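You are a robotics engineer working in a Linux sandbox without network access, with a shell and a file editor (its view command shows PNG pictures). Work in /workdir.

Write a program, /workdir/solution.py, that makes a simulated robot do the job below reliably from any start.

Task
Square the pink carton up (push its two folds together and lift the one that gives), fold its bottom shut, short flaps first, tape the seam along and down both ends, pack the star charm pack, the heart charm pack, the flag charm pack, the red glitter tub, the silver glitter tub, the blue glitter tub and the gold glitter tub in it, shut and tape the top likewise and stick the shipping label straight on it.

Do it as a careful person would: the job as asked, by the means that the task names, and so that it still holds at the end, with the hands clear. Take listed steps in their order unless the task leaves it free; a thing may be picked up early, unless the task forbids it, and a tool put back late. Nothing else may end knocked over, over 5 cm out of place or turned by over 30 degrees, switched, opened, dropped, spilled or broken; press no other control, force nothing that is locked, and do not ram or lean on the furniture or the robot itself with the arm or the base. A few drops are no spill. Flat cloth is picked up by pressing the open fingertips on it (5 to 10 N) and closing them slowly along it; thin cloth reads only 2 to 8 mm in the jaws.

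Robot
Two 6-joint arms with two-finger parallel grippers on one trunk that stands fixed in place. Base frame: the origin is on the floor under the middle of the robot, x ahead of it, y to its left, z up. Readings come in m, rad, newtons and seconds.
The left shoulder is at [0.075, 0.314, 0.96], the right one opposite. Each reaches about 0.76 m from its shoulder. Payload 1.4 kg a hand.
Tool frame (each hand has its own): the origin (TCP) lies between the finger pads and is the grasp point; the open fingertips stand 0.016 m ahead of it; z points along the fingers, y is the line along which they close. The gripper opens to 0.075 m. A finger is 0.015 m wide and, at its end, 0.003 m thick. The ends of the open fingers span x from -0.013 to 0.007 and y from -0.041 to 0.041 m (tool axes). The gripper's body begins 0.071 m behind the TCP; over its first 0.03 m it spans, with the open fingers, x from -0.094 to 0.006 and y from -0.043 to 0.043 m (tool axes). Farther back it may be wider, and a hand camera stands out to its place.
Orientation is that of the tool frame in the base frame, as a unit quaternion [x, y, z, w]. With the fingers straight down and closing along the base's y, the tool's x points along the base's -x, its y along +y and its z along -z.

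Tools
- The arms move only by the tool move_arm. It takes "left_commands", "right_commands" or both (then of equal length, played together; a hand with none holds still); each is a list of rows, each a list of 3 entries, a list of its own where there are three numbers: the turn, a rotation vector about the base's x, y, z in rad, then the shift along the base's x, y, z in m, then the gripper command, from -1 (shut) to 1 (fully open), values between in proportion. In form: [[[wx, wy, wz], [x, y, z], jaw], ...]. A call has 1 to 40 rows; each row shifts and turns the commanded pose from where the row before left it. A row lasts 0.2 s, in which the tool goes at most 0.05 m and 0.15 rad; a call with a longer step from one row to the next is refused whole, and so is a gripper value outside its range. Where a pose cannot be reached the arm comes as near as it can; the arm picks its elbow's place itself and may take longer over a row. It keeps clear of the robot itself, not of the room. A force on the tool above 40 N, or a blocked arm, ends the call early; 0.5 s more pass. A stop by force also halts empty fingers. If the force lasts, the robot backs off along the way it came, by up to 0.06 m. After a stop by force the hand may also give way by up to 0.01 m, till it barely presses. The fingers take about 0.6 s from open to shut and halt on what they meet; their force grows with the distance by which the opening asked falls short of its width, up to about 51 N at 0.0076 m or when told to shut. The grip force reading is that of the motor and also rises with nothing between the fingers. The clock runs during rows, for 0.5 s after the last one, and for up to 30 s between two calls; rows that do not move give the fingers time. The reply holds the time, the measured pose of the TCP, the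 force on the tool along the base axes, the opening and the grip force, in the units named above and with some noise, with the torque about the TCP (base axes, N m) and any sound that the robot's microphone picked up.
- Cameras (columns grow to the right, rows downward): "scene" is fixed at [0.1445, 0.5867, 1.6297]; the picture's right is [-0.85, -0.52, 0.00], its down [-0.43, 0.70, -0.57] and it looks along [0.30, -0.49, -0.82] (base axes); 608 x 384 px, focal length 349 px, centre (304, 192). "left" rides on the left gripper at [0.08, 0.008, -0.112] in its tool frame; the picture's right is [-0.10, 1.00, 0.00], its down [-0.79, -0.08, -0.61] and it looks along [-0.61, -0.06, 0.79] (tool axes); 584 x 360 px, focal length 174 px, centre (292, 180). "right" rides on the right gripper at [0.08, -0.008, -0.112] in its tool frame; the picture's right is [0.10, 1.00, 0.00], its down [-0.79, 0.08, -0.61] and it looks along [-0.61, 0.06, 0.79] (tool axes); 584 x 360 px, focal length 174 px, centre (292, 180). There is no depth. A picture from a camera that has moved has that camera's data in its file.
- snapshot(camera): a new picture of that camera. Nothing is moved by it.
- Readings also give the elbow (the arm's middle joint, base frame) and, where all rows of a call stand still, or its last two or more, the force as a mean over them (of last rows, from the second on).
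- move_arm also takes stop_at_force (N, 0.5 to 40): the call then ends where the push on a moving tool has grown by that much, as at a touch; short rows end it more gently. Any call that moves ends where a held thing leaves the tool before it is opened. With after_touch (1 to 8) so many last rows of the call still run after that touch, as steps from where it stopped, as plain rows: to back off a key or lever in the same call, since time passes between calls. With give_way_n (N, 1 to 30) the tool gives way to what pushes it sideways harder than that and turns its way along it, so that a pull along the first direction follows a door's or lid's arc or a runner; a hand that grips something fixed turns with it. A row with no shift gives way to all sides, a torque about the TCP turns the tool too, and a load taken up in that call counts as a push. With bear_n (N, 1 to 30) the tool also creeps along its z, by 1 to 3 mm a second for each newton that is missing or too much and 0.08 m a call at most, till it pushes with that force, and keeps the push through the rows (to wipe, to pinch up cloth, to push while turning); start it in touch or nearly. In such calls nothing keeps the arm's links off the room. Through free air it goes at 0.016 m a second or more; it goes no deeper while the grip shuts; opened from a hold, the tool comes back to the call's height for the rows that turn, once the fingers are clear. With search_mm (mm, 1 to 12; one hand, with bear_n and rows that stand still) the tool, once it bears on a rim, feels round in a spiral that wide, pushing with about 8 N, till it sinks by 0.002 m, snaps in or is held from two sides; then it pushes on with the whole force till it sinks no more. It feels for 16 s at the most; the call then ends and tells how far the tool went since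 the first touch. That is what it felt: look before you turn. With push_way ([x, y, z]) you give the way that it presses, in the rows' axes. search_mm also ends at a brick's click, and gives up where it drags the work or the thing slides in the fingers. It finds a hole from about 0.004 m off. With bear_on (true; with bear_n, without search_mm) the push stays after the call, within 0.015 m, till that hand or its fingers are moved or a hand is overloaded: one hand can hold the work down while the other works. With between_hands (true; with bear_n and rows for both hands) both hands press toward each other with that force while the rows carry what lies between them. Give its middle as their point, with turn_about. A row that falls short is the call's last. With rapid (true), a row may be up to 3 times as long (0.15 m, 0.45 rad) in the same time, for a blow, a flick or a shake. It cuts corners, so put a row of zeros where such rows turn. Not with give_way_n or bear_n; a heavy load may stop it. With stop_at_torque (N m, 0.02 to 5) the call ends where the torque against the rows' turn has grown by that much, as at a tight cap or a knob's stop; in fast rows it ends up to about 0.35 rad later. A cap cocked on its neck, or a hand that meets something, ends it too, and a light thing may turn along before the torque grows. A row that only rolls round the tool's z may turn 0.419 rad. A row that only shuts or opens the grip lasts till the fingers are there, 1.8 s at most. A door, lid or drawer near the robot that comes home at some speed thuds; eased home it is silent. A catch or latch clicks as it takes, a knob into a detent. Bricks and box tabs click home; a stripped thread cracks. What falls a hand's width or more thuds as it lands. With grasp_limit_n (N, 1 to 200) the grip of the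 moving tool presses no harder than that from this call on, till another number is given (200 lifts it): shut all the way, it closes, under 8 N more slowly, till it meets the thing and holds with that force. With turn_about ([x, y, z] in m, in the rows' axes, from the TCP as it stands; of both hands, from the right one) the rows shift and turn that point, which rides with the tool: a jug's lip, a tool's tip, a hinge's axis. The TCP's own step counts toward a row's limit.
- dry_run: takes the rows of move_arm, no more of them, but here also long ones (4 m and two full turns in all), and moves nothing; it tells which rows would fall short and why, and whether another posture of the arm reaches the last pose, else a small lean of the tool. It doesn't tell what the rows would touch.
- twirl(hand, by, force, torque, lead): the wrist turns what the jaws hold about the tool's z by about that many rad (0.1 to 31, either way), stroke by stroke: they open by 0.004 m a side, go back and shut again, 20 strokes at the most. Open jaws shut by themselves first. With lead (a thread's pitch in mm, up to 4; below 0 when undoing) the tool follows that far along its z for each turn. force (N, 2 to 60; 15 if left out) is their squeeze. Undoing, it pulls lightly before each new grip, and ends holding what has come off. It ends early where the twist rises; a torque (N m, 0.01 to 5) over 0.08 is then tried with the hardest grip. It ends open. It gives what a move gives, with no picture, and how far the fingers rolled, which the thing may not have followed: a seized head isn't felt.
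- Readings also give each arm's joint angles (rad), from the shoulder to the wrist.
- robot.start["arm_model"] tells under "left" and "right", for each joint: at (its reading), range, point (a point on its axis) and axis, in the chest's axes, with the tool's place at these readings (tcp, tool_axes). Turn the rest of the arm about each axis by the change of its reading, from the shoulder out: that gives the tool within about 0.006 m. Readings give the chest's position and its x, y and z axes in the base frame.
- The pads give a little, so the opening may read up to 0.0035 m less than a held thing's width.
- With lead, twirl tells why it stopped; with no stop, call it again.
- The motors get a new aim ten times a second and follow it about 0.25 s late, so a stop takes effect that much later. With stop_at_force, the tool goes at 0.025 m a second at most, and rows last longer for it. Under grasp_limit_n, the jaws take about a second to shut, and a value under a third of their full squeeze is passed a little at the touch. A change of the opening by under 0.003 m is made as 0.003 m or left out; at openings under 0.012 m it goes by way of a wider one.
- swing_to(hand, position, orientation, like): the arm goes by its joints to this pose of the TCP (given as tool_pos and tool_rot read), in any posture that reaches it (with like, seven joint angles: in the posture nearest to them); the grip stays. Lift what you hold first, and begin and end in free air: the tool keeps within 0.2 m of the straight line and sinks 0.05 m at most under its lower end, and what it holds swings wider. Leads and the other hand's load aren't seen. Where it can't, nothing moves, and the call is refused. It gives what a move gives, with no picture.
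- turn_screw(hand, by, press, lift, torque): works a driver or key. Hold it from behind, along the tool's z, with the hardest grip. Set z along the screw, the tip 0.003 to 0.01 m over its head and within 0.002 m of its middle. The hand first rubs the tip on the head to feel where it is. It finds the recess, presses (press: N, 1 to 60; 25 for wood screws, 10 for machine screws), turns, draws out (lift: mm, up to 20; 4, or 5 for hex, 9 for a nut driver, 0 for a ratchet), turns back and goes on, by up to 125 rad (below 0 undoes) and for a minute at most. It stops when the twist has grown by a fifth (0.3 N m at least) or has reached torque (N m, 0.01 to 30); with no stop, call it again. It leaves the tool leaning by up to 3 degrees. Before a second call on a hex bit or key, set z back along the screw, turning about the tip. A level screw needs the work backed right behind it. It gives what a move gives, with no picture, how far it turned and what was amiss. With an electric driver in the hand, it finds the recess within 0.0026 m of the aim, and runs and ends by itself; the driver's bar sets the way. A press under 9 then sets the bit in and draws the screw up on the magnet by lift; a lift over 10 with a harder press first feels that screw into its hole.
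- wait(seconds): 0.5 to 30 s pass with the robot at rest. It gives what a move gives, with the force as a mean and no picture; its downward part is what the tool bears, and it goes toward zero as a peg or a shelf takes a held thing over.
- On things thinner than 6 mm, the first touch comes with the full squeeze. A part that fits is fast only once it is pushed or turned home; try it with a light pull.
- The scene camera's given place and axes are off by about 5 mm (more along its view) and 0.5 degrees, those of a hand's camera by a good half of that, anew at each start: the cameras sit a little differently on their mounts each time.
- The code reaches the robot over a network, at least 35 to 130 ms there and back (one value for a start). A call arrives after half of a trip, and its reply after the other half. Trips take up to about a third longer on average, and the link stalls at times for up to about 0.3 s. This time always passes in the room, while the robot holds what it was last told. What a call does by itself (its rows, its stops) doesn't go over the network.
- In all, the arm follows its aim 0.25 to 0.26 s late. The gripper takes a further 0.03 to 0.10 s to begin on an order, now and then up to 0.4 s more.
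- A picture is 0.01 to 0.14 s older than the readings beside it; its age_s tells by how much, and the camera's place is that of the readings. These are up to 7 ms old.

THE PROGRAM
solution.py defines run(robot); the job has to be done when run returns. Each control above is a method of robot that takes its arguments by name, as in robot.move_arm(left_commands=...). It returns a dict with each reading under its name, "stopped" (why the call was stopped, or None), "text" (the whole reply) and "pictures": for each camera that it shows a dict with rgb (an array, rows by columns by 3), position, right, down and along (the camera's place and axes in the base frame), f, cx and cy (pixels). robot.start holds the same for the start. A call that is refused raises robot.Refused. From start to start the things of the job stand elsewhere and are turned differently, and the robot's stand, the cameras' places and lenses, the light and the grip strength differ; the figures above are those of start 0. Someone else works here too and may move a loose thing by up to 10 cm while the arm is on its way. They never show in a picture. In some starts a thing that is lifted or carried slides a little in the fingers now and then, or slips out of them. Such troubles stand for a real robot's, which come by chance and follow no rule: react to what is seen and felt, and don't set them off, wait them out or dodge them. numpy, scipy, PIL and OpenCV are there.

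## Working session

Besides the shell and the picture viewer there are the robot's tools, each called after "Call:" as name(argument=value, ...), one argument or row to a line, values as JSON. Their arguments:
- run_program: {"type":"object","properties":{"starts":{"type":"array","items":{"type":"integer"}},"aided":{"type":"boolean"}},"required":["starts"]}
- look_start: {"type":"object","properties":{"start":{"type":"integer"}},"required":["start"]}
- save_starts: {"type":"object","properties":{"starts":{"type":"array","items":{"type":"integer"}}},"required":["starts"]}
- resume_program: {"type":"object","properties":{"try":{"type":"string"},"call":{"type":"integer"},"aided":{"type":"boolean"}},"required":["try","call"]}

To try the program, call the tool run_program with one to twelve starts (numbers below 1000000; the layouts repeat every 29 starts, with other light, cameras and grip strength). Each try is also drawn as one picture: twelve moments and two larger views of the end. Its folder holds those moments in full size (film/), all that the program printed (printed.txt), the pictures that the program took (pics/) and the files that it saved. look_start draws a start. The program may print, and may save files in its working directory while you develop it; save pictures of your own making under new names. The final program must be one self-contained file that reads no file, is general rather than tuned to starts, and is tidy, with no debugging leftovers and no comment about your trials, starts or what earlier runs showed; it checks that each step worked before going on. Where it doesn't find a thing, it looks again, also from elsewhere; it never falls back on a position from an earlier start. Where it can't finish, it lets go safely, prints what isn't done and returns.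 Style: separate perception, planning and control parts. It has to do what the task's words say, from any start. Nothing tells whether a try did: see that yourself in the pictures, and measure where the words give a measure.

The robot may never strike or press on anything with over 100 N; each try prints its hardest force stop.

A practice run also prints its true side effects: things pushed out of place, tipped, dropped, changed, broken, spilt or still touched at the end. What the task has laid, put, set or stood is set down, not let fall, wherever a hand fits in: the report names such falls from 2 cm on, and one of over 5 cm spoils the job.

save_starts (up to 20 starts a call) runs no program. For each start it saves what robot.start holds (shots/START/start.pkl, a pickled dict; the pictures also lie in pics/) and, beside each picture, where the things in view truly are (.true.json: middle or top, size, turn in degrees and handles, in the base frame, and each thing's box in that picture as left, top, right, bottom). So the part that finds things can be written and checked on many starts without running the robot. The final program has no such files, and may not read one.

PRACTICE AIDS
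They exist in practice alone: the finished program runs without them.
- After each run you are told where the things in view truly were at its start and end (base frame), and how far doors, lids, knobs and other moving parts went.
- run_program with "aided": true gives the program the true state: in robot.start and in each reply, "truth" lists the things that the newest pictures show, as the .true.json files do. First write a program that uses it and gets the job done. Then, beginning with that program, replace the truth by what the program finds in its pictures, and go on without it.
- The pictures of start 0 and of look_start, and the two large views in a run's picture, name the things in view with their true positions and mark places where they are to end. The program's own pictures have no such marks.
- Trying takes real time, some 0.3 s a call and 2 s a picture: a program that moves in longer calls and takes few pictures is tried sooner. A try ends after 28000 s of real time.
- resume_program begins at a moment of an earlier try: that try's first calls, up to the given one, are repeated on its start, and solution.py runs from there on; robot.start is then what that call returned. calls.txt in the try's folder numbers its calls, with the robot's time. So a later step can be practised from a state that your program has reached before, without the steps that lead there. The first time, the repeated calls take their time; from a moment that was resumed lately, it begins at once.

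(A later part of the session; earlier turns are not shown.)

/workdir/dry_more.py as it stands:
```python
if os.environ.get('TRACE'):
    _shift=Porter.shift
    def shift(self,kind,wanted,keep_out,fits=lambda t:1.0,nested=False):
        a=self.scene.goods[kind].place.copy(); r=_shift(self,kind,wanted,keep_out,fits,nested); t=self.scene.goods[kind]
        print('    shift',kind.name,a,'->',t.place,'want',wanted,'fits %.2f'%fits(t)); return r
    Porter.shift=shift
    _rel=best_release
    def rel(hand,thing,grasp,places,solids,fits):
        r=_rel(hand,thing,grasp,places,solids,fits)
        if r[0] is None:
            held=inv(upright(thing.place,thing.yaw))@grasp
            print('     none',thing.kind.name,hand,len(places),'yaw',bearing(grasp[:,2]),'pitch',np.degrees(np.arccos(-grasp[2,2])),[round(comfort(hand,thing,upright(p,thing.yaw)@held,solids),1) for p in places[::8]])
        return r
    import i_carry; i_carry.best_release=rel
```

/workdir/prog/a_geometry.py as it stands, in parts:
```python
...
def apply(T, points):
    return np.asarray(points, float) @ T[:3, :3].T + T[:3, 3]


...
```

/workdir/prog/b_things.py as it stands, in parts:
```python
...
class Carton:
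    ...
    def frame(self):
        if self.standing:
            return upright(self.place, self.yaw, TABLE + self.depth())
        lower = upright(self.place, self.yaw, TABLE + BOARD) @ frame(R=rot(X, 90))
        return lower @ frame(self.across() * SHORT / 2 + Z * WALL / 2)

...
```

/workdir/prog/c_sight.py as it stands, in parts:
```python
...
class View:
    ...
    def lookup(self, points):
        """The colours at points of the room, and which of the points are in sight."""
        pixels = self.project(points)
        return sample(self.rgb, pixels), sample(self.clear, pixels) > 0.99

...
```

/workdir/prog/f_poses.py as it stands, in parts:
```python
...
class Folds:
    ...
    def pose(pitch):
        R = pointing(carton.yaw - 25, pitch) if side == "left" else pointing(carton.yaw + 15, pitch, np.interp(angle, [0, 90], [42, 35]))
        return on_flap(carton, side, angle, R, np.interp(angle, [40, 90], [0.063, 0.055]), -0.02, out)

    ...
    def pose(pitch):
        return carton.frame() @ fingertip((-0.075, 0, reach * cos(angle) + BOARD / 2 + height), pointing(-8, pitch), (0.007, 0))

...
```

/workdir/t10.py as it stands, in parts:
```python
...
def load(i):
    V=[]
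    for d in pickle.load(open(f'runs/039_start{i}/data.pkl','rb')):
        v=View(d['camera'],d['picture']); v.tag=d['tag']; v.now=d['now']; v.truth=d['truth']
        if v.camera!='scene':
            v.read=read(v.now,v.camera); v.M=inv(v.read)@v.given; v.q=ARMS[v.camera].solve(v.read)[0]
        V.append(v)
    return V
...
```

```bash
cd /workdir; sed -n 330,522p prog/f_poses.py; cat dry.py | head -120
```

```text
    """The force that holds a long flap at an angle against the spring of its crease."""
    return -carton.flap(side, angle)[:3, 1] * np.clip(0.17 * (angle - rest), 0, 0.06 * max(angle, 0) + 1.2)


def least_pitch(hand, pose, lowest, enough=0.22):
    """The least pitch, from the lowest on, at which a hand has room in pose(pitch)."""
    return next((pitch for pitch in np.arange(lowest, lowest + 24, 1.5) if room(hand, pose(pitch)) > enough), lowest + 24)


def pressing(carton, side, angle, out=0.0):
    """A hand's shut fingertips on the long flap at its own side."""
    def pose(pitch):
        R = pointing(carton.yaw - 25, pitch) if side == "left" else pointing(carton.yaw + 15, pitch, np.interp(angle, [0, 90], [42, 35]))
        return on_flap(carton, side, angle, R, np.interp(angle, [40, 90], [0.063, 0.055]), -0.02, out)

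    return pose(least_pitch(side, pose, np.interp(angle, [35, 90], [52, 40]) if side == "left" else 20))


def astride(carton, angle, height=0.0):
    """The left hand's pose and opening when its fingertips bear on both long flaps near their near ends."""
    span = SHORT + BOARD * (1 + cos(angle))
    opening = min(0.075, span - 2 * 0.057 * sin(angle))
    reach = min(FLAP, (span - opening) / 2 / sin(angle))

    def pose(pitch):
        return carton.frame() @ fingertip((-0.075, 0, reach * cos(angle) + BOARD / 2 + height), pointing(-8, pitch), (0.007, 0))

    return pose(least_pitch("left", pose, 37)), opening


def steadying(carton, height=0.0):
    """The left hand's shut fingertips on the shut end, beside the tape's way."""
    def pose(pitch):
        return carton.frame() @ touching(vec(-0.025, 0.055, BOARD / 2 + height), Z, pointing(-43, pitch, 0, -47))

    return pose(least_pitch("left", pose, 47))


class Seam:
    """The roller's way up the far wall, along the seam and down the near wall.

    A station is (along, height, the gun's tilt, the slope of the surface, the share of the force), in the carton's frame.
    The roller is drawn over the near edge without force, since the soft wrist would snap off it.
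    """

    END, TOP, TAIL = LONG / 2 + BOARD + 0.01, BOARD / 2 + 0.01, -0.054
    READY, START = (END + 0.045, 0.0, 74, 90, 0), (END, TAIL, 76, 90, 1)
    RISE = [(END, -0.028, 74, 90, 1), (END, -0.006, 72, 90, 1), (END - 0.003, TOP - 0.005, 71, 45, 1),
            (END - 0.02, TOP, 70, 0, 1), (0.07, TOP, 70, 0, 1), (0.04, TOP, 68, 0, 1)]
    RUN = [(0.0, TOP, 58, 0, 1), (-0.04, TOP, 47, 0, 1), (-0.075, TOP, 39, 0, 1), (-0.106, TOP, 36, 0, 1)]
    FALL = [(0.004 - END, TOP, 36, 0, 0.25), (-0.004 - END, TOP - 0.005, 36, -45, 0), (-0.003 - END, -0.005, 36, -90, 0),
            (-END, -0.005, 36, -90, 1), (-END, -0.03, 38, -90, 1), (-END, TAIL, 40, -90, 1)]
    CUT = [(-LONG / 2 - BOARD - 0.01, -0.054, tilt, -90, 1) for tilt in (50, 58, 65, 72)]

    def __init__(self, carton):
        self.frame = carton.frame()

    def normal(self, station):
        return self.frame[:3, :3] @ vec(sin(station[3]), 0, cos(station[3]))

    def gun(self, station, out=0.0):
        G = self.frame @ frame((station[0], 0, station[1]), rot(Y, station[2]) @ rot(X, 90)) @ frame(-Gun.ROLLER)
        return shifted(G, out * self.normal(station))

    def miss(self, station, G):
        """How far the roller of a gun is from a station."""
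        return apply(G, Gun.ROLLER) - apply(self.gun(station), Gun.ROLLER)

    def feel(self, station, G):
        """Shifts the way to where the roller has met the surface; returns by how much."""
        miss = self.miss(station, G) @ self.normal(station)
        self.frame = shifted(self.frame, miss * self.normal(station))
        return miss


class Pinch:
    """Both hands' shut fingertips on opposite walls of the carton that stands bottom up: on its sides or on its ends.

    On the ends the tips lie on with their whole edge, whose friction is enough to tilt the lifted carton.
    """

    CARRIED = 46.0

    def __init__(self, ends):
        self.ends = ends
        self.normals = {hand: SIDE[hand] * (-X if ends else Y) for hand in HANDS}
        middle, half = (vec(0, -0.004, -0.038), LONG / 2) if ends else (vec(-0.055, 0, -0.02), SHORT / 2)
        self.middle, self.half = middle, half + BOARD

    def facing(self, hand, yaw, tilt):
        if self.ends:
            lean = 42 if hand == "left" else np.interp(yaw, [-85, -55], [38, 27])
            return pointing(yaw + 90, np.interp(tilt, [0, self.CARRIED, 90], [58, 58 - self.CARRIED, 28]), -SIDE[hand] * lean)
        if hand == "left":
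            return pointing(yaw, 55, np.interp(yaw, [-58, -20], [-17, -38]), -45)
        return pointing(yaw, np.interp(yaw, [-58, -20], [-10, 25]), 32, 20)

    def poses(self, carton, out=0.0, tilt=0.0, lift=0.0):
        """The hands' poses and outward normals, with the carton tilted away from the robot on its farther lower edge."""
        edge = frame((0, SHORT / 2 + BOARD, -carton.depth()))
        F = shifted(carton.frame() @ edge @ frame(R=rot(X, -tilt)) @ inv(edge), lift * Z)
        return {hand: (touching(apply(F, self.middle + (self.half + out) * normal), F[:3, :3] @ normal,
                                self.facing(hand, carton.yaw, tilt)), F[:3, :3] @ normal) for hand, normal in self.normals.items()}


def flaring(carton, hand, angle, off=0.0):
    """A hand's shut fingertips on the inner face of the short flap at its own side, and the push that bends it out."""
    side = "near" if hand == "left" else "far"

    def pose(pitch, F):
        point = apply(F, (0, -BOARD / 2 - off, 0.06)) - 0.01 * hinge_axes(carton, side)[1]
        return touching(point, -F[:3, 1], pointing(carton.yaw + 90 - 25 * (hand == "left"), pitch))

    pitch = least_pitch(hand, lambda pitch: shifted(pose(pitch, carton.flap(side, 15)), 0.045 * Z), 27 if hand == "left" else 15)
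    F = carton.flap(side, angle)
    return pose(pitch, F), F[:3, 1] * (0 if off else 1 - 0.06 * angle)


class Stowage:
    """How the goods lie in the carton, in one layer, and how the right hand gets them there between the walls.

    A slot is (x, y, yaw, the hand's lean along the carton, its lean across it), in the carton's frame.
    """

    SLOTS = dict(zip(GOODS, [(-0.067, 0.034, -10, 22, 14), (0.068, 0.031, 12, 18, 14), (0.001, 0.033, 12, 5, 14),
                             (-0.083, -0.023, 0, 22, 0), (0.083, -0.023, 0, 22, 0), (-0.034, -0.022, 0, 15, 0),
                             (0.034, -0.021, 0, 8, 2)]))
    FLOOR = 2 * BOARD

    @staticmethod
    def grip(kind):
        return 0.025 if kind.symmetry else 0.029

    @classmethod
    def way(cls, carton, kind):
        """Poses from above the flaps down to where the thing is let go."""
        x, y, yaw, lean, roll = cls.SLOTS[kind]
        stations = ((0.8 * x, 0, 0.19), 14), ((0.85 * x, 0.3 * y, 0.09), max(roll, 5)), ((x, 0.9 * y, 0.045), roll), ((x, y, 0.006), roll)
        floor = upright(carton.place, carton.yaw, TABLE + cls.FLOOR + cls.grip(kind))
        return [floor @ frame(p, rot(Z, yaw) @ rot(X, across) @ pointing(180 * (x > 0), -lean)) for p, across in stations]


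class Sticker:
    """The label in the left fingers, which pinch its free end, askew if the carton or the reach asks for that.

    Poses are given in the frame of the label as it lies on the feeder, or as it is to lie beside the carton's seam.
    """

    def __init__(self, scene):
        self.feeder = upright(scene.label.place, wrap(scene.label.yaw, 180), TABLE + LABEL.height)
        solids = [solid for solid in scene.solids() if solid.distance(self.feeder[:3, 3]) > 0.01]
        self.merit = -np.inf
        for askew, dip in itertools.product((-15, -30, -45, -60), (16, 22, 28)):
            T = self.feeder @ self.pinch(dip, askew=askew)
            value = merit("left", [T, backed(T, 0.04)], solids, 0.03)
            if value > self.merit + 0.05:
                self.merit, self.askew, self.dip = value, askew, dip

    @staticmethod
    def place(carton):
        return carton.frame() @ frame((-0.005, 0.037, BOARD / 2))

    def pinch(self, dip, forward=0.0, up=0.0, askew=None):
        R = rot(Y, dip) @ pointing(self.askew if askew is None else askew, 90, 0, 90)
        return fingertip((forward - 0.034, 0, up), R)

    def peeling(self):
        return [self.feeder @ self.pinch(*at) for at in ((self.dip + 6, 0.001, 0.018), (32, 0.006, 0.045), (32, 0.006, 0.085))]

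    def laying(self, carton):
        """From above the carton down to where the far part of the label lies on it."""
        return [self.place(carton) @ self.pinch(*at) for at in ((28, 0.009, 0.085), (28, 0.009, 0.045), (24, 0.004, 0.022), (22, 0.001, 0.009))]

    @classmethod
    def pinning(cls, carton, height=0.0):
        """The right hand's shut fingertips on the label's far half."""
        def pose(pitch, height):
            return cls.place(carton) @ touching(vec(0.018, 0, height), Z, pointing(70, pitch))

        return pose(least_pitch("right", lambda pitch: pose(pitch, 0.09), 22), height)

    @classmethod
    def stroking(cls, carton, along, height=0.0):
        """The left hand's fingertips side by side on the label."""
        def pose(pitch, along, height):
            return cls.place(carton) @ fingertip((along, 0, height), pointing(0, pitch), (0.007, 0))

        return pose(least_pitch("left", lambda pitch: pose(pitch, 0.04, 0.03), 37), along, height)

    @staticmethod
    def anchoring(carton, height=0.0):
        """The right hand's shut fingertips on the other flap, where they keep the carton from being dragged along."""
        return carton.frame() @ touching(vec(0.0, -0.045, BOARD / 2 + height), Z, pointing(15, 15, 32))
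"""kinematic dry run with oracle eyes: python3 dry.py [-f FIRST_STEP] [-l LAST] START.."""
import sys,os,pickle,time,traceback
sys.path.insert(0,'/workdir/prog')
from z_job import *
import z_job,h_eyes
np.set_printoptions(precision=3,suppress=True,linewidth=220)
W=pickle.load(open('/workdir/worlds.pkl','rb'))
MODS=[m for m in list(sys.modules.values()) if '/prog/' in (getattr(m,'__file__',None) or '')]
def soft(ok,why):
    if not ok and ('reach' in why or 'room' in why): raise Trouble(why)
for m in MODS:
    m.expect=soft; m.flap_angle=lambda v,c,s:c.angle(s); m.fit_gun=lambda v,g,**k:(g,Fit(0,0,1,99)); m.fit_carton=lambda v,g,*a:(g,Fit(0,0,1,99))
class Fake:
    class Refused(Exception): pass
    def __init__(s,n):
        s.start=pickle.load(open(f'/workdir/shots/{n%29}/start.pkl','rb')); s.now={k:v for k,v in s.start.items() if k!='pictures'}
        s.T={h:read_pose(s.now,h) for h in HANDS}; s.worst={}; s.job=None; s.moving=[]
    def note(s,key,v,more=''):
        if v<s.worst.get(key,(9,))[0]:
            f=[f for f in traceback.extract_stack() if '/prog/' in f.filename and f.name not in('move','play','track','travel','go','anchor')][-1]; s.worst[key]=(v,f'{f.name}:{f.lineno}{more and chr(47)+more}')
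    def put(s):
        B={}
        for h in HANDS:
            q,r=ARMS[h].solve(s.T[h]); s.note('room '+h[0],r)
            s.now[h+'_tool_pos']=s.T[h][:3,3].tolist(); s.now[h+'_tool_rot']=Rotation.from_matrix(s.T[h][:3,:3]).as_quat().tolist()
            H=s.job.rig.hands[h]; B[h]=spheres_at(h,H.bias.true(s.T[h],-H.effort(H.aim,NO_PUSH)/Arm.STIFFNESS),s.now[h+'_width'],H.load)
            sc=s.job.eyes.scene
            if sc:
                s.note('clutter',clearance(B[h],sc.clutter+STAND),f'{h[0]}{np.argmin([clearance(b[None],sc.clutter+STAND) for b in B[h]])}' if clearance(B[h],sc.clutter+STAND)<0.01 else '')
                others=sc.solids('table','carton')[len(STAND)+len(sc.clutter):]
                if others: s.note('things',clearance(B[h][[0,1,2,3,4,5,6,7,-1]],others))
            if sc and any(f.name=='travel' for f in traceback.extract_stack()) and h in s.moving:
                P=[]
                for part in sc.carton.parts()[:8]:
                    F=frame(part[0],np.column_stack([unit(part[k]-part[0]) for k in (4,2,1)])); p=apply(inv(F),part); P.append(Solid(F,p.min(0),p.max(0)))
                s.note('carton',clearance(B[h],P),f'{h[0]}{np.argmin([clearance(b[None],P) for b in B[h]])}' if clearance(B[h],P)<0.01 else '')
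        big=lambda b:b[b[:,3]>0.015]
        s.note('arms',clearance(big(B['left']),STAND[:0]+[Solid(frame(),(9,9,9),(10,10,10))],big(B['right'])))
    def move_arm(s,**k):
        n=max(map(len,k.values())); s.moving=[key[:-9] for key in k]
        for i in range(n):
            for key,rows in k.items():
                h=key[:-9]; w,d,j=rows[i]; assert len(rows)==n and np.linalg.norm(d)<=0.05 and np.linalg.norm(w)<=0.15,(w,d)
                s.T[h]=frame(s.T[h][:3,3]+d,matrix(w)@s.T[h][:3,:3]); s.now[h+'_width']=(j+1)*0.0375
            s.put()
        s.now['time']+=0.2*n+0.6; s.now['stopped']=None
        return dict(s.now)
    def swing_to(s,hand,position,orientation): s.T[hand]=frame(position,Rotation.from_quat(orientation).as_matrix()); s.put(); return dict(s.now)
    def wait(s,seconds): s.now['time']+=seconds; return dict(s.now)
def world(n):
    w=W[n]
    if isinstance(w,Scene): return copy.deepcopy(w)
    c,G,goods,front,side,S,label=w; return Scene(c,{g.kind:g for g in goods},G,label,front,S+feeder(label),side)
def oracle(job,n):
    e=job.eyes
    def survey():
        job.rig.travel(REST,UNSURVEYED,OPEN); e.scene=world(n); return e.scene
    z_job.Seam.feel=lambda *a:0; z_job.Seam.miss=lambda *a:0*Z
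    e.survey=survey; e.view=lambda *c:None; job.gunner.look=lambda:None; job.taper.start=lambda seam:job.rig.move({'right':[seam.gun(s)@job.gunner.held for s in (Seam.READY,Seam.START)]}); e.thing=lambda h,t:t; e.goods=lambda k:None; e.label_on=lambda c:None; e.label_on_feeder=lambda h:False; h_eyes.find_thing=lambda v,k,*a,**kw:(e.scene.label,1)
    if hasattr(sys.modules['__main__'],'more'): more(job)
exec(open('/workdir/dry_more.py').read()) if os.path.exists('/workdir/dry_more.py') else None
if __name__=='__main__':
  a=sys.argv[1:]; first=last=None; every='-v' in a; a=[x for x in a if x!='-v']
  CK=None
  if '-c' in a: k=a.index('-c'); CK=a[k+1]; del a[k:k+2]
  if '-l' in a: k=a.index('-l'); last=a[k+1]; del a[k:k+2]
  if '-f' in a: k=a.index('-f'); first=a[k+1]; del a[k:k+2]
  for n in (map(int,a) if a else W):
    r=Fake(n); job=r.job=Job(r); oracle(job,n); t0=time.time(); out=[]; on=not first
    done=[]
    if CK:
        c=pickle.load(open(CK,'rb')); job.rig.hands=c['hands']; job.eyes.scene=c['scene']; done=c['done']
        for name,d in c['own'].items(): (job if name=='job' else getattr(job,name)).__dict__.update(d)
        for h in HANDS: r.T[h]=job.rig.hands[h].sent
        for h in HANDS: r.now[h+'_tool_pos']=r.T[h][:3,3].tolist(); r.now[h+'_tool_rot']=Rotation.from_matrix(r.T[h][:3,:3]).as_quat().tolist()
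    for words,step in job.steps():
        if words in done: continue
        r.worst={}; on=on or first in words
        try: step()
        except Trouble as e: out.append(f'   TROUBLE {words}: {e} {[f"{f.name}:{f.lineno}" for f in traceback.extract_tb(e.__traceback__)][1:4]}'); break
        lim={'room l':0.1,'room r':0.1,'clutter':0.004,'things':0.0,'arms':0.012,'carton':0.008}
        bad=[f'{k} {v:.3f}@{w}' for k,(v,w) in r.worst.items() if v<lim[k] or every]
        if bad and on: out.append(f'   {words}: '+', '.join(bad))
        if last and last in words: break
    print(n,''.join(k.name[0] for k in job.eyes.scene.packed),f"t={r.now['time']:.0f} cpu={time.time()-t0:.0f}",*out,sep='\n' if out else ' ')
```

```bash
cd /workdir; cat prog/e_routes.py; sed -n 1,135p prog/c_sight.py; ls runs | tail -12; ls runs/057_start10 | head -30; cat vv.py sh.py
```

```text
from d_finders import *

# ---------------------------------------------------------------------------------------------------------------------
# Planning: ways through free air
# ---------------------------------------------------------------------------------------------------------------------

TABLE_TOP = Solid(frame(), (0.1, -1.5, 0.0), (1.5, 1.5, TABLE))
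STAND = [Solid(frame(), (-0.5, -0.5, 0.0), (0.165, 0.5, 0.89)), Solid(frame(), (-0.3, -0.37, 0.0), (0.04, 0.37, 1.04))]
FURNITURE = [TABLE_TOP, *STAND]
ROW_SHIFT, ROW_TURN = 0.041, 0.123


def clearance(own, solids, other=None):
    """The least room between spheres and the solids or another set of spheres."""
    least = min((solid.distance(own[:, :3]) - own[:, 3]).min() for solid in solids)
    if other is not None:
        apart = np.linalg.norm(own[:, None, :3] - other[:, :3], axis=2) - own[:, 3:] - other[:, 3]
        least = min(least, apart.min())
    return least


def route(hand, start, goal, solids, opening, load=(), other=None, margin=0.03):
    """Poses that lead from start to goal by the joints, with the arm raised as much as the obstacles ask for,
    and how much of the wanted room is missing on the way."""
    arm = ARMS[hand]
    a, b = arm.solve(start)[0], arm.solve(goal)[0]

    def free(q):
        return clearance(balls(hand, q, opening, load), solids, other)

    s = np.linspace(0, 1, 33)
    first, last = min(margin, free(a) - 0.002), min(margin, free(b) - 0.002)
    wanted = np.minimum(np.interp(s, [0.05, 0.2], [first, margin]), np.interp(s, [0.8, 0.95], [margin, last]))
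    missing, way = np.inf, None
    for rise, delay in [(0, 0)] + list(itertools.product((0.07, 0.14, 0.22, 0.32, 0.45, 0.6), (0, 0.2))):
        along = np.clip((s - delay) / (1 - 2 * delay), 0, 1)
        path = a + np.outer(along * along * (3 - 2 * along) if delay else along, b - a)
        path[:, 1] -= rise * np.sin(np.pi * s).clip(0) ** 0.7
        short = max(room - free(q) for room, q in zip(wanted, path))
        if short < missing - 0.002:
            missing, way = short, path
        if missing <= 0:
            break
    poses = [arm.pose(q) for q in way]
    length = np.cumsum([0] + [max(shift / ROW_SHIFT, turn / ROW_TURN) for shift, turn in map(gap, poses, poses[1:])])
    marks = np.linspace(0, length[-1], int(np.ceil(length[-1])) + 1)[1:-1]
    return [arm.pose(vec(*(np.interp(mark, length, joint) for joint in way.T))) for mark in marks] + [goal], missing
from b_things import *

# ---------------------------------------------------------------------------------------------------------------------
# Perception: pictures, and fitting the outlines of models to them
# ---------------------------------------------------------------------------------------------------------------------

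BALL = np.array([unit(p) for p in itertools.product((-1, 0, 1), repeat=3) if any(p)])


def sample(image, pixels):
    flat = np.asarray(pixels, np.float32).reshape(-1, 2).clip(-1e4, 1e4)
    padded = np.resize(flat, (-(-len(flat) // 1024) * 1024, 2)).reshape(-1, 1024, 2)
    values = cv2.remap(image, padded[..., 0], padded[..., 1], cv2.INTER_LINEAR, borderMode=cv2.BORDER_REPLICATE)
    return values.reshape((-1,) + image.shape[2:])[:len(flat)].reshape(np.shape(pixels)[:-1] + image.shape[2:])


def balanced(rgb):
    """The picture with its colour cast taken out, judged by the grey table and walls."""
    few = rgb[::3, ::3].reshape(-1, 3)
    log = np.log(few + 4)
    red, blue = log[:, 0] - log[:, 1], log[:, 2] - log[:, 1]
    grey = (few[:, 1] > 50) & (few.max(1) < 250) & (abs(red) < 0.13) & (abs(blue) < 0.2)
    cast = vec(np.median(red[grey]), 0, np.median(blue[grey])) if grey.sum() > 300 else np.zeros(3)
    return (rgb * np.exp(-cast)).astype(np.float32)


def grid(low, high, height, step):
    """Level points in rows along x and columns along y."""
    x, y = np.meshgrid(*(np.arange(a, b, step) for a, b in zip(low, high)), indexing="ij")
    return np.dstack([x, y, np.full_like(x, height)])


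def camera_pose(picture):
    return frame(picture["position"], axes(picture["along"], x=picture["right"]))


class View:
    """A picture, the pose of the camera that took it, and which of its pixels the robot itself hides."""

    # Ranges of log(red / green) and log(blue / green), and a mix of the channels that steps across the colour's edge.
    COLOURS = {"pink": ((0.15, 0.85), (-0.06, 0.35), (1.0, -1.8, 0.8)),
               "orange": ((0.3, 1.5), (-4.0, -0.55), (0.7, 0.3, -1.0)),
               "blue": ((-4.0, -0.25), (0.3, 3.0), (-1.0, 0.0, 1.0))}

    def __init__(self, camera, picture):
        self.camera, self.given = camera, camera_pose(picture)
        self.pose = self.given
        self.rgb = cv2.GaussianBlur(balanced(np.asarray(picture["rgb"], np.float32)), (0, 0), 0.6)
        self.f, self.centre = picture["f"], vec(picture["cx"] - 0.5, picture["cy"] - 0.5)
        self.clear = np.zeros(self.rgb.shape[:2], np.float32)
        self.clear[2:-2, 2:-2] = 1
        self.layers = {}

    def pixels(self, local):
        return local[..., :2] / np.maximum(local[..., 2:], 2e-3) * self.f + self.centre

    def project(self, points):
        return self.pixels(apply(inv(self.pose), points))

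    def silhouette(self, parts):
        """The mask of convex parts, given in the camera's frame."""
        mask = np.zeros(self.rgb.shape[:2], np.uint8)
        for part in parts:
            if part[:, 2].max() > 0.01:
                hull = cv2.convexHull((self.pixels(part).clip(-2e4, 2e4) * 16).astype(np.int32))
                cv2.fillConvexPoly(mask, hull, 1, shift=4)
        return mask

    def hide(self, parts, T=np.eye(4), margin=6):
        mask = self.silhouette([apply(inv(self.pose) @ T, part) for part in parts])
        self.clear[cv2.dilate(mask, np.ones((2 * margin + 1,) * 2, np.uint8)) > 0] = 0

    def hide_balls(self, spheres):
        self.hide([ball[:3] + ball[3] * BALL for ball in spheres if apply(inv(self.pose), ball[:3])[2] > ball[3]], margin=1)

    def above_row(self, row):
        """A copy in which all that lies above a row is in sight."""
        other = copy.copy(self)
        other.clear = np.zeros_like(self.clear)
        other.clear[2:row, 2:-2] = 1
        return other

    def lookup(self, points):
        """The colours at points of the room, and which of the points are in sight."""
        pixels = self.project(points)
        return sample(self.rgb, pixels), sample(self.clear, pixels) > 0.99

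    def table_grey(self):
        rgb, seen = self.lookup(grid((0.3, -0.7), (0.75, 0.4), TABLE, 0.01))
        grey = seen & (rgb.min(2) > 0.85 * rgb.max(2)) & (rgb.min(2) > 60)
        return np.median(rgb[grey]) if grey.sum() > 20 else 160.0

    def edges(self):
        if "edges" not in self.layers:
            green = np.log(self.rgb[..., 1] + 20)
            slope = np.hypot(cv2.Sobel(green, -1, 1, 0), cv2.Sobel(green, -1, 0, 1)) / 8
            self.layers["edges"] = cv2.GaussianBlur(np.float32(ramp(slope, 0.015, 0.1)), (0, 0), 1.0)
        return self.layers["edges"]

    def layer(self, colour):
        """Where a colour is, and a measure of it that changes linearly across an edge."""
        if colour == "black":
            light = self.rgb.mean(2)
            return np.float32(light < 0.45 * np.percentile(light[::4, ::4], 80)), -light
        if colour == "lit pink":
            mask, amount = self.layer("pink")
            red = self.rgb[..., 0]
            return mask * (red > 0.78 * cv2.dilate(red * mask, np.ones((9, 9), np.uint8))), red + 0.5 * amount
        if colour not in self.layers:
            (red_low, red_high), (blue_low, blue_high), mix = self.COLOURS[colour]
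            log = np.log(self.rgb + 4)
            red, blue = log[..., 0] - log[..., 1], log[..., 2] - log[..., 1]
            mask = (red > red_low) & (red < red_high) & (blue > blue_low) & (blue < blue_high) & (self.rgb.max(2) > 28)
            self.layers[colour] = mask.astype(np.float32), self.rgb @ np.float32(mix)
        return self.layers[colour]


def ramp(value, low, high):
    return np.clip((value - low) / (high - low), 0, 1)


class Plan:
    """What several views show at one height, seen from straight above, and how much of each colour is where."""

    def __init__(self, views, low, high, height, step):
        self.points, self.step = grid(low, high, height, step), step
        total, weights = np.full(self.points.shape, 1e-6), np.full(self.points.shape[:2], 1e-6)
        for view in views:
            rgb, seen = view.lookup(self.points)
            ray = view.pose[:3, 3] - self.points
            weight = seen * (ray[..., 2].clip(0) / (ray * ray).sum(2)) ** 3
            total += rgb * (weight / view.table_grey())[..., None]
            weights += weight
        self.seen, self.rgb = weights > 0.002, np.float32(total / weights[..., None])
        log = np.log(self.rgb + 0.03)
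046_start10
047_start10
048_start10
049_start10
050_start6
051_start6
052_start10
053_start10
054_start10
055_start10
056_start10
057_start10
calls.txt
ck_11_480.80.pkl
ck_12_503.80.pkl
ck_13_524.20.pkl
film
film.png
fit004.pkl
fit006.pkl
pics
printed.txt
solution.py
v001.pkl
v002.pkl
v003.pkl
v004.pkl
v005.pkl
v006.pkl
v007.pkl
v008.pkl
v009.pkl
v010.pkl
v011.pkl
"""python3 vv.py RUN k k ..: sheet of saved views with the fitted carton"""
import sys,glob,pickle; sys.path.insert(0,'/workdir/prog')
from z_job import *
d=glob.glob(f'/workdir/runs/{sys.argv[1]}*')[0]; ims=[]
for k in map(int,sys.argv[2:]):
    v=pickle.load(open(f'{d}/v{k:03d}.pkl','rb')); im=cv2.resize(v.rgb,None,fx=1.3,fy=1.3,interpolation=cv2.INTER_CUBIC)
    f=[j for j in range(k,k-3,-1) if glob.glob(f'{d}/fit{j:03d}.pkl')]
    if f:
        c=pickle.load(open(f'{d}/fit{f[0]:03d}.pkl','rb'))[2]
        for p in c.parts():
            if apply(inv(v.pose),p)[:,2].min()>0.01: cv2.polylines(im,[cv2.convexHull(np.int32((v.project(p)+.5)*1.3*16))],True,(0,255,0),1,cv2.LINE_AA,4)
    if v.camera!='scene': im=im[::-1,::-1]
    o=np.zeros((500,790,3),np.uint8); o[:im.shape[0],:im.shape[1]]=im[:500,:790]; ims.append(o)
if len(ims)%2: ims.append(ims[0]*0)
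cv2.imwrite('/workdir/v/a.png',np.vstack([np.hstack(ims[i:i+2]) for i in range(0,len(ims),2)])[...,::-1])
"""python3 sh.py RUN cols zoom name[:x,y,w,h].. : sheet of saved pictures (hand pictures upright)"""
import sys,glob,cv2,numpy as np
d=glob.glob(f'/workdir/runs/{sys.argv[1]}*')[0]; cols=int(sys.argv[2]); z=float(sys.argv[3]); ims=[]
for a in sys.argv[4:]:
    n,*c=a.split(':'); f=sorted(glob.glob(f'{d}/pics/{n}*.png'))[0]; im=cv2.imread(f)
    if 'scene' not in f: im=im[::-1,::-1]
    if c: x,y,w,h=map(int,c[0].split(',')); im=im[y:y+h,x:x+w]
    im=cv2.resize(im,None,fx=z,fy=z,interpolation=cv2.INTER_CUBIC); cv2.putText(im,f.split('/')[-1][:-4],(3,14),0,0.5,(0,255,255),1); ims.append(im)
H,W=max(i.shape[0] for i in ims),max(i.shape[1] for i in ims); o=np.zeros((H*-(-len(ims)//cols),W*cols,3),np.uint8)
for k,i in enumerate(ims): o[k//cols*H:][:i.shape[0],k%cols*W:k%cols*W+i.shape[1]]=i
cv2.imwrite('/workdir/v/a.png',o)
```

```bash
cd /workdir; python3 vv.py 057 9 10 11 && echo ok; grep -n "def \|^class " prog/c_sight.py | sed -n 18,60p; sed -n 135,175p prog/c_sight.py
```

```text
ok
122:class Plan:
125:    def __init__(self, views, low, high, height, step):
155:    def layer(self, name):
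159:    def match(self, zones, shape, yaws, taken=()):
182:def outline(view, parts, spacing=6.0):
206:def between(corners, ends, shares):
210:def find_edges(view, colour, pixels, normals, reach):
227:class Fit:
234:def fit_outline(model, start, covariance, views, reaches, wobble=(0.001, 0.002)):
        log = np.log(self.rgb + 0.03)
        red, blue, light = log[..., 0] - log[..., 1], log[..., 2] - log[..., 1], self.rgb.mean(2)
        around = cv2.medianBlur(np.uint8(100 * light.clip(0.75, 1.2)), 2 * round(0.05 / step) + 1) / 100
        light, tint = light / around, np.hypot(red, blue)
        slopes = [cv2.Sobel(cv2.GaussianBlur(np.log(self.rgb + 0.15), (0, 0), 0.001 / step), -1, *way) / (8 * step)
                  for way in ((1, 0), (0, 1))]
        self.layers = {
            "edge": ramp(np.linalg.norm(np.dstack(slopes), axis=2), 20, 120),
            "teal": ramp(red, -0.1, -0.3) * ramp(abs(blue), 0.35, 0.2) * ramp(light, 0.3, 0.5),
            "red": ramp(red, 0.25, 0.6) * ramp(abs(blue), 0.6, 0.35) * ramp(self.rgb[..., 0], 0.4, 0.6),
            "blue": ramp(blue, 0.1, 0.3) * ramp(red, -0.05, -0.2) * ramp(self.rgb[..., 2], 0.25, 0.4),
            "yellow": ramp(blue, -0.15, -0.45) * ramp(red, 0.4, 0.28) * ramp(light, 0.6, 0.85),
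            "orange": ramp(blue, -0.3, -0.6) * ramp(red, 0.25, 0.4),
            "cream": ramp(blue, -0.03, -0.09) * ramp(tint, 0.45, 0.3) * ramp(light, 0.95, 1.15),
            "white": ramp(tint, 0.3, 0.15) * ramp(light, 1.0, 1.25),
            "pale": ramp(light, 0.9, 1.2),
            "charcoal": ramp(light, 0.9, 0.6) * ramp(light, 0.1, 0.22) * ramp(red, 0.7, 0.4),
            "wood": ramp(red - blue, 0.25, 0.45) * ramp(blue, -0.1, -0.2),
            "table": ramp(tint, 0.22, 0.14) * ramp(red - blue, 0.09, 0.04) * ramp(light, 0.45, 0.6)}

    def layer(self, name):
        values = 1 - self.layers[name[4:]] if name.startswith("not ") else self.layers[name]
        return np.float32(values * self.seen)

    def match(self, zones, shape, yaws, taken=()):
        """The place and yaw at which rings of given colours fit best, and the score, from 0 to 1.

        A zone is (inner size, outer size, colour); shape(u, v) is the size of the ring that a point lies on.
        """
        span = np.arange(-round(0.065 / self.step), round(0.065 / self.step) + 1) * self.step
        x, y = np.meshgrid(span, span, indexing="ij")
        free = np.ones(self.seen.shape, bool)
        for place in taken:
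            free &= np.linalg.norm(self.points[..., :2] - place, axis=2) > 0.033
        scores = []
        for yaw in yaws:
            size, score = shape(x * cos(yaw) + y * sin(yaw), y * cos(yaw) - x * sin(yaw)), free * 1.0
            for inner, outer, colour in zones:
                ring = np.float32(ramp(size, inner - self.step / 2, inner + self.step / 2) *
                                  ramp(size, outer + self.step / 2, outer - self.step / 2))
                share = cv2.filter2D(self.layer(colour), -1, ring / ring.sum(), borderType=cv2.BORDER_CONSTANT)
```

View /workdir/v/a.png

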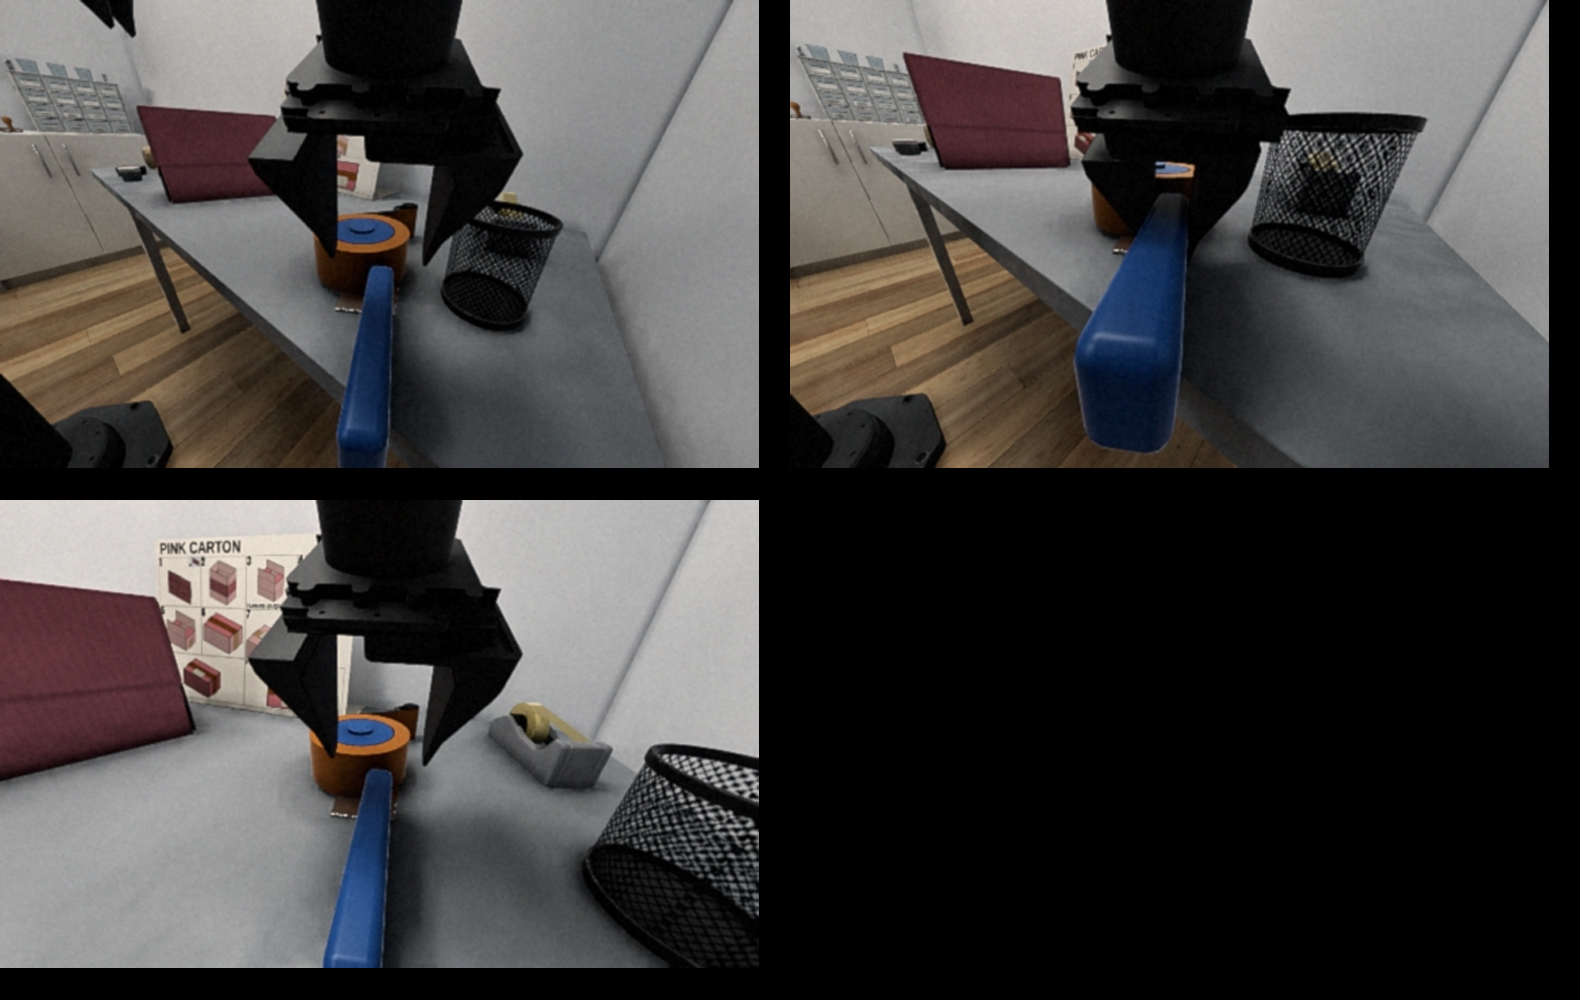

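```bash
cd /workdir; python3 vv.py 057 6 7 8 && python3 - <<'E'
import cv2
im=cv2.imread('/workdir/v/a.png'); cv2.imwrite('/workdir/v/a.png',cv2.resize(im,None,fx=0.8,fy=0.8,interpolation=cv2.INTER_AREA))
E
python3 - <<'E'
import sys,pickle; sys.path.insert(0,'/workdir/prog')
from z_job import *
np.set_printoptions(precision=2,suppress=True,linewidth=200)
d='/workdir/runs/057_start10/'
c=pickle.load(open(d+'fit006.pkl','rb'))[2]
for k in (6,7,8):
    v=pickle.load(open(d+f'v{k:03d}.pkl','rb')); v.rgb=np.float32(v.rgb); v.clear=np.float32(v.clear); v.layers={}
    print(v.camera, apply(inv(c.frame()),v.pose[:3,3]))
    for name,P in (('top',[(x,-0.008,0.002) for x in np.linspace(-0.1,0.1,6)]),('near',[(-0.113,0,-z) for z in (0.01,0.02,0.03,0.04,0.05,0.06,0.07)]),('far',[(0.113,0,-z) for z in (0.01,0.02,0.03,0.04,0.05,0.06,0.07)])):
        rgb,seen=v.lookup(apply(c.frame(),P)); L=np.log(rgb+4)
        print('  ',name,np.round(L[:,0]-L[:,1],2),np.round(L[:,2]-L[:,1],2),seen*1)
E
```

```text
scene [ 0.03 -0.63  0.59]
   top [0.51 0.5  0.49 0.45 0.43 0.46] [-1.02 -0.95 -0.92 -0.85 -0.87 -0.88] [1 1 1 1 1 1]
   near [0.52 0.53 0.33 0.32 0.32 0.32 0.31] [-1.   -0.71  0.05  0.06  0.06  0.07  0.06] [1 1 1 1 1 1 1]
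   far [0.15 0.29 0.29 0.33 0.33 0.35 0.34] [-0.12 -0.24  0.02  0.05  0.04  0.06  0.06] [1 1 1 1 1 1 1]
left [-0.24  0.14  0.19]
   top [0.53 0.53 0.52 0.49 0.46 0.42] [-1.02 -1.06 -1.03 -0.99 -0.92 -0.64] [1 1 1 1 1 1]
   near [0.71 0.69 0.68 0.69 0.68 0.66 0.55] [-1.37 -1.52 -1.38 -1.4  -1.34 -0.41  0.1 ] [1 1 1 1 1 1 1]
   far [0.46 0.46 0.44 0.29 0.07 0.02 0.02] [-0.89 -0.9  -0.47 -0.01 -0.01 -0.03 -0.03] [1 1 1 1 1 1 1]
right [-0.08 -0.27  0.2 ]
   top [0.5  0.48 0.47 0.45 0.44 0.45] [-0.92 -0.87 -0.86 -0.91 -0.91 -0.88] [1 1 1 1 1 1]
   near [0.51 0.35 0.3  0.31 0.28 0.3  0.31] [-0.98 -0.05  0.06  0.07  0.06  0.06  0.07] [1 1 1 1 1 1 1]
   far [0.43 0.41 0.29 0.27 0.28 0.28 0.28] [-0.81 -0.32  0.06  0.05  0.06  0.05  0.05] [1 1 1 1 1 1 1]
```

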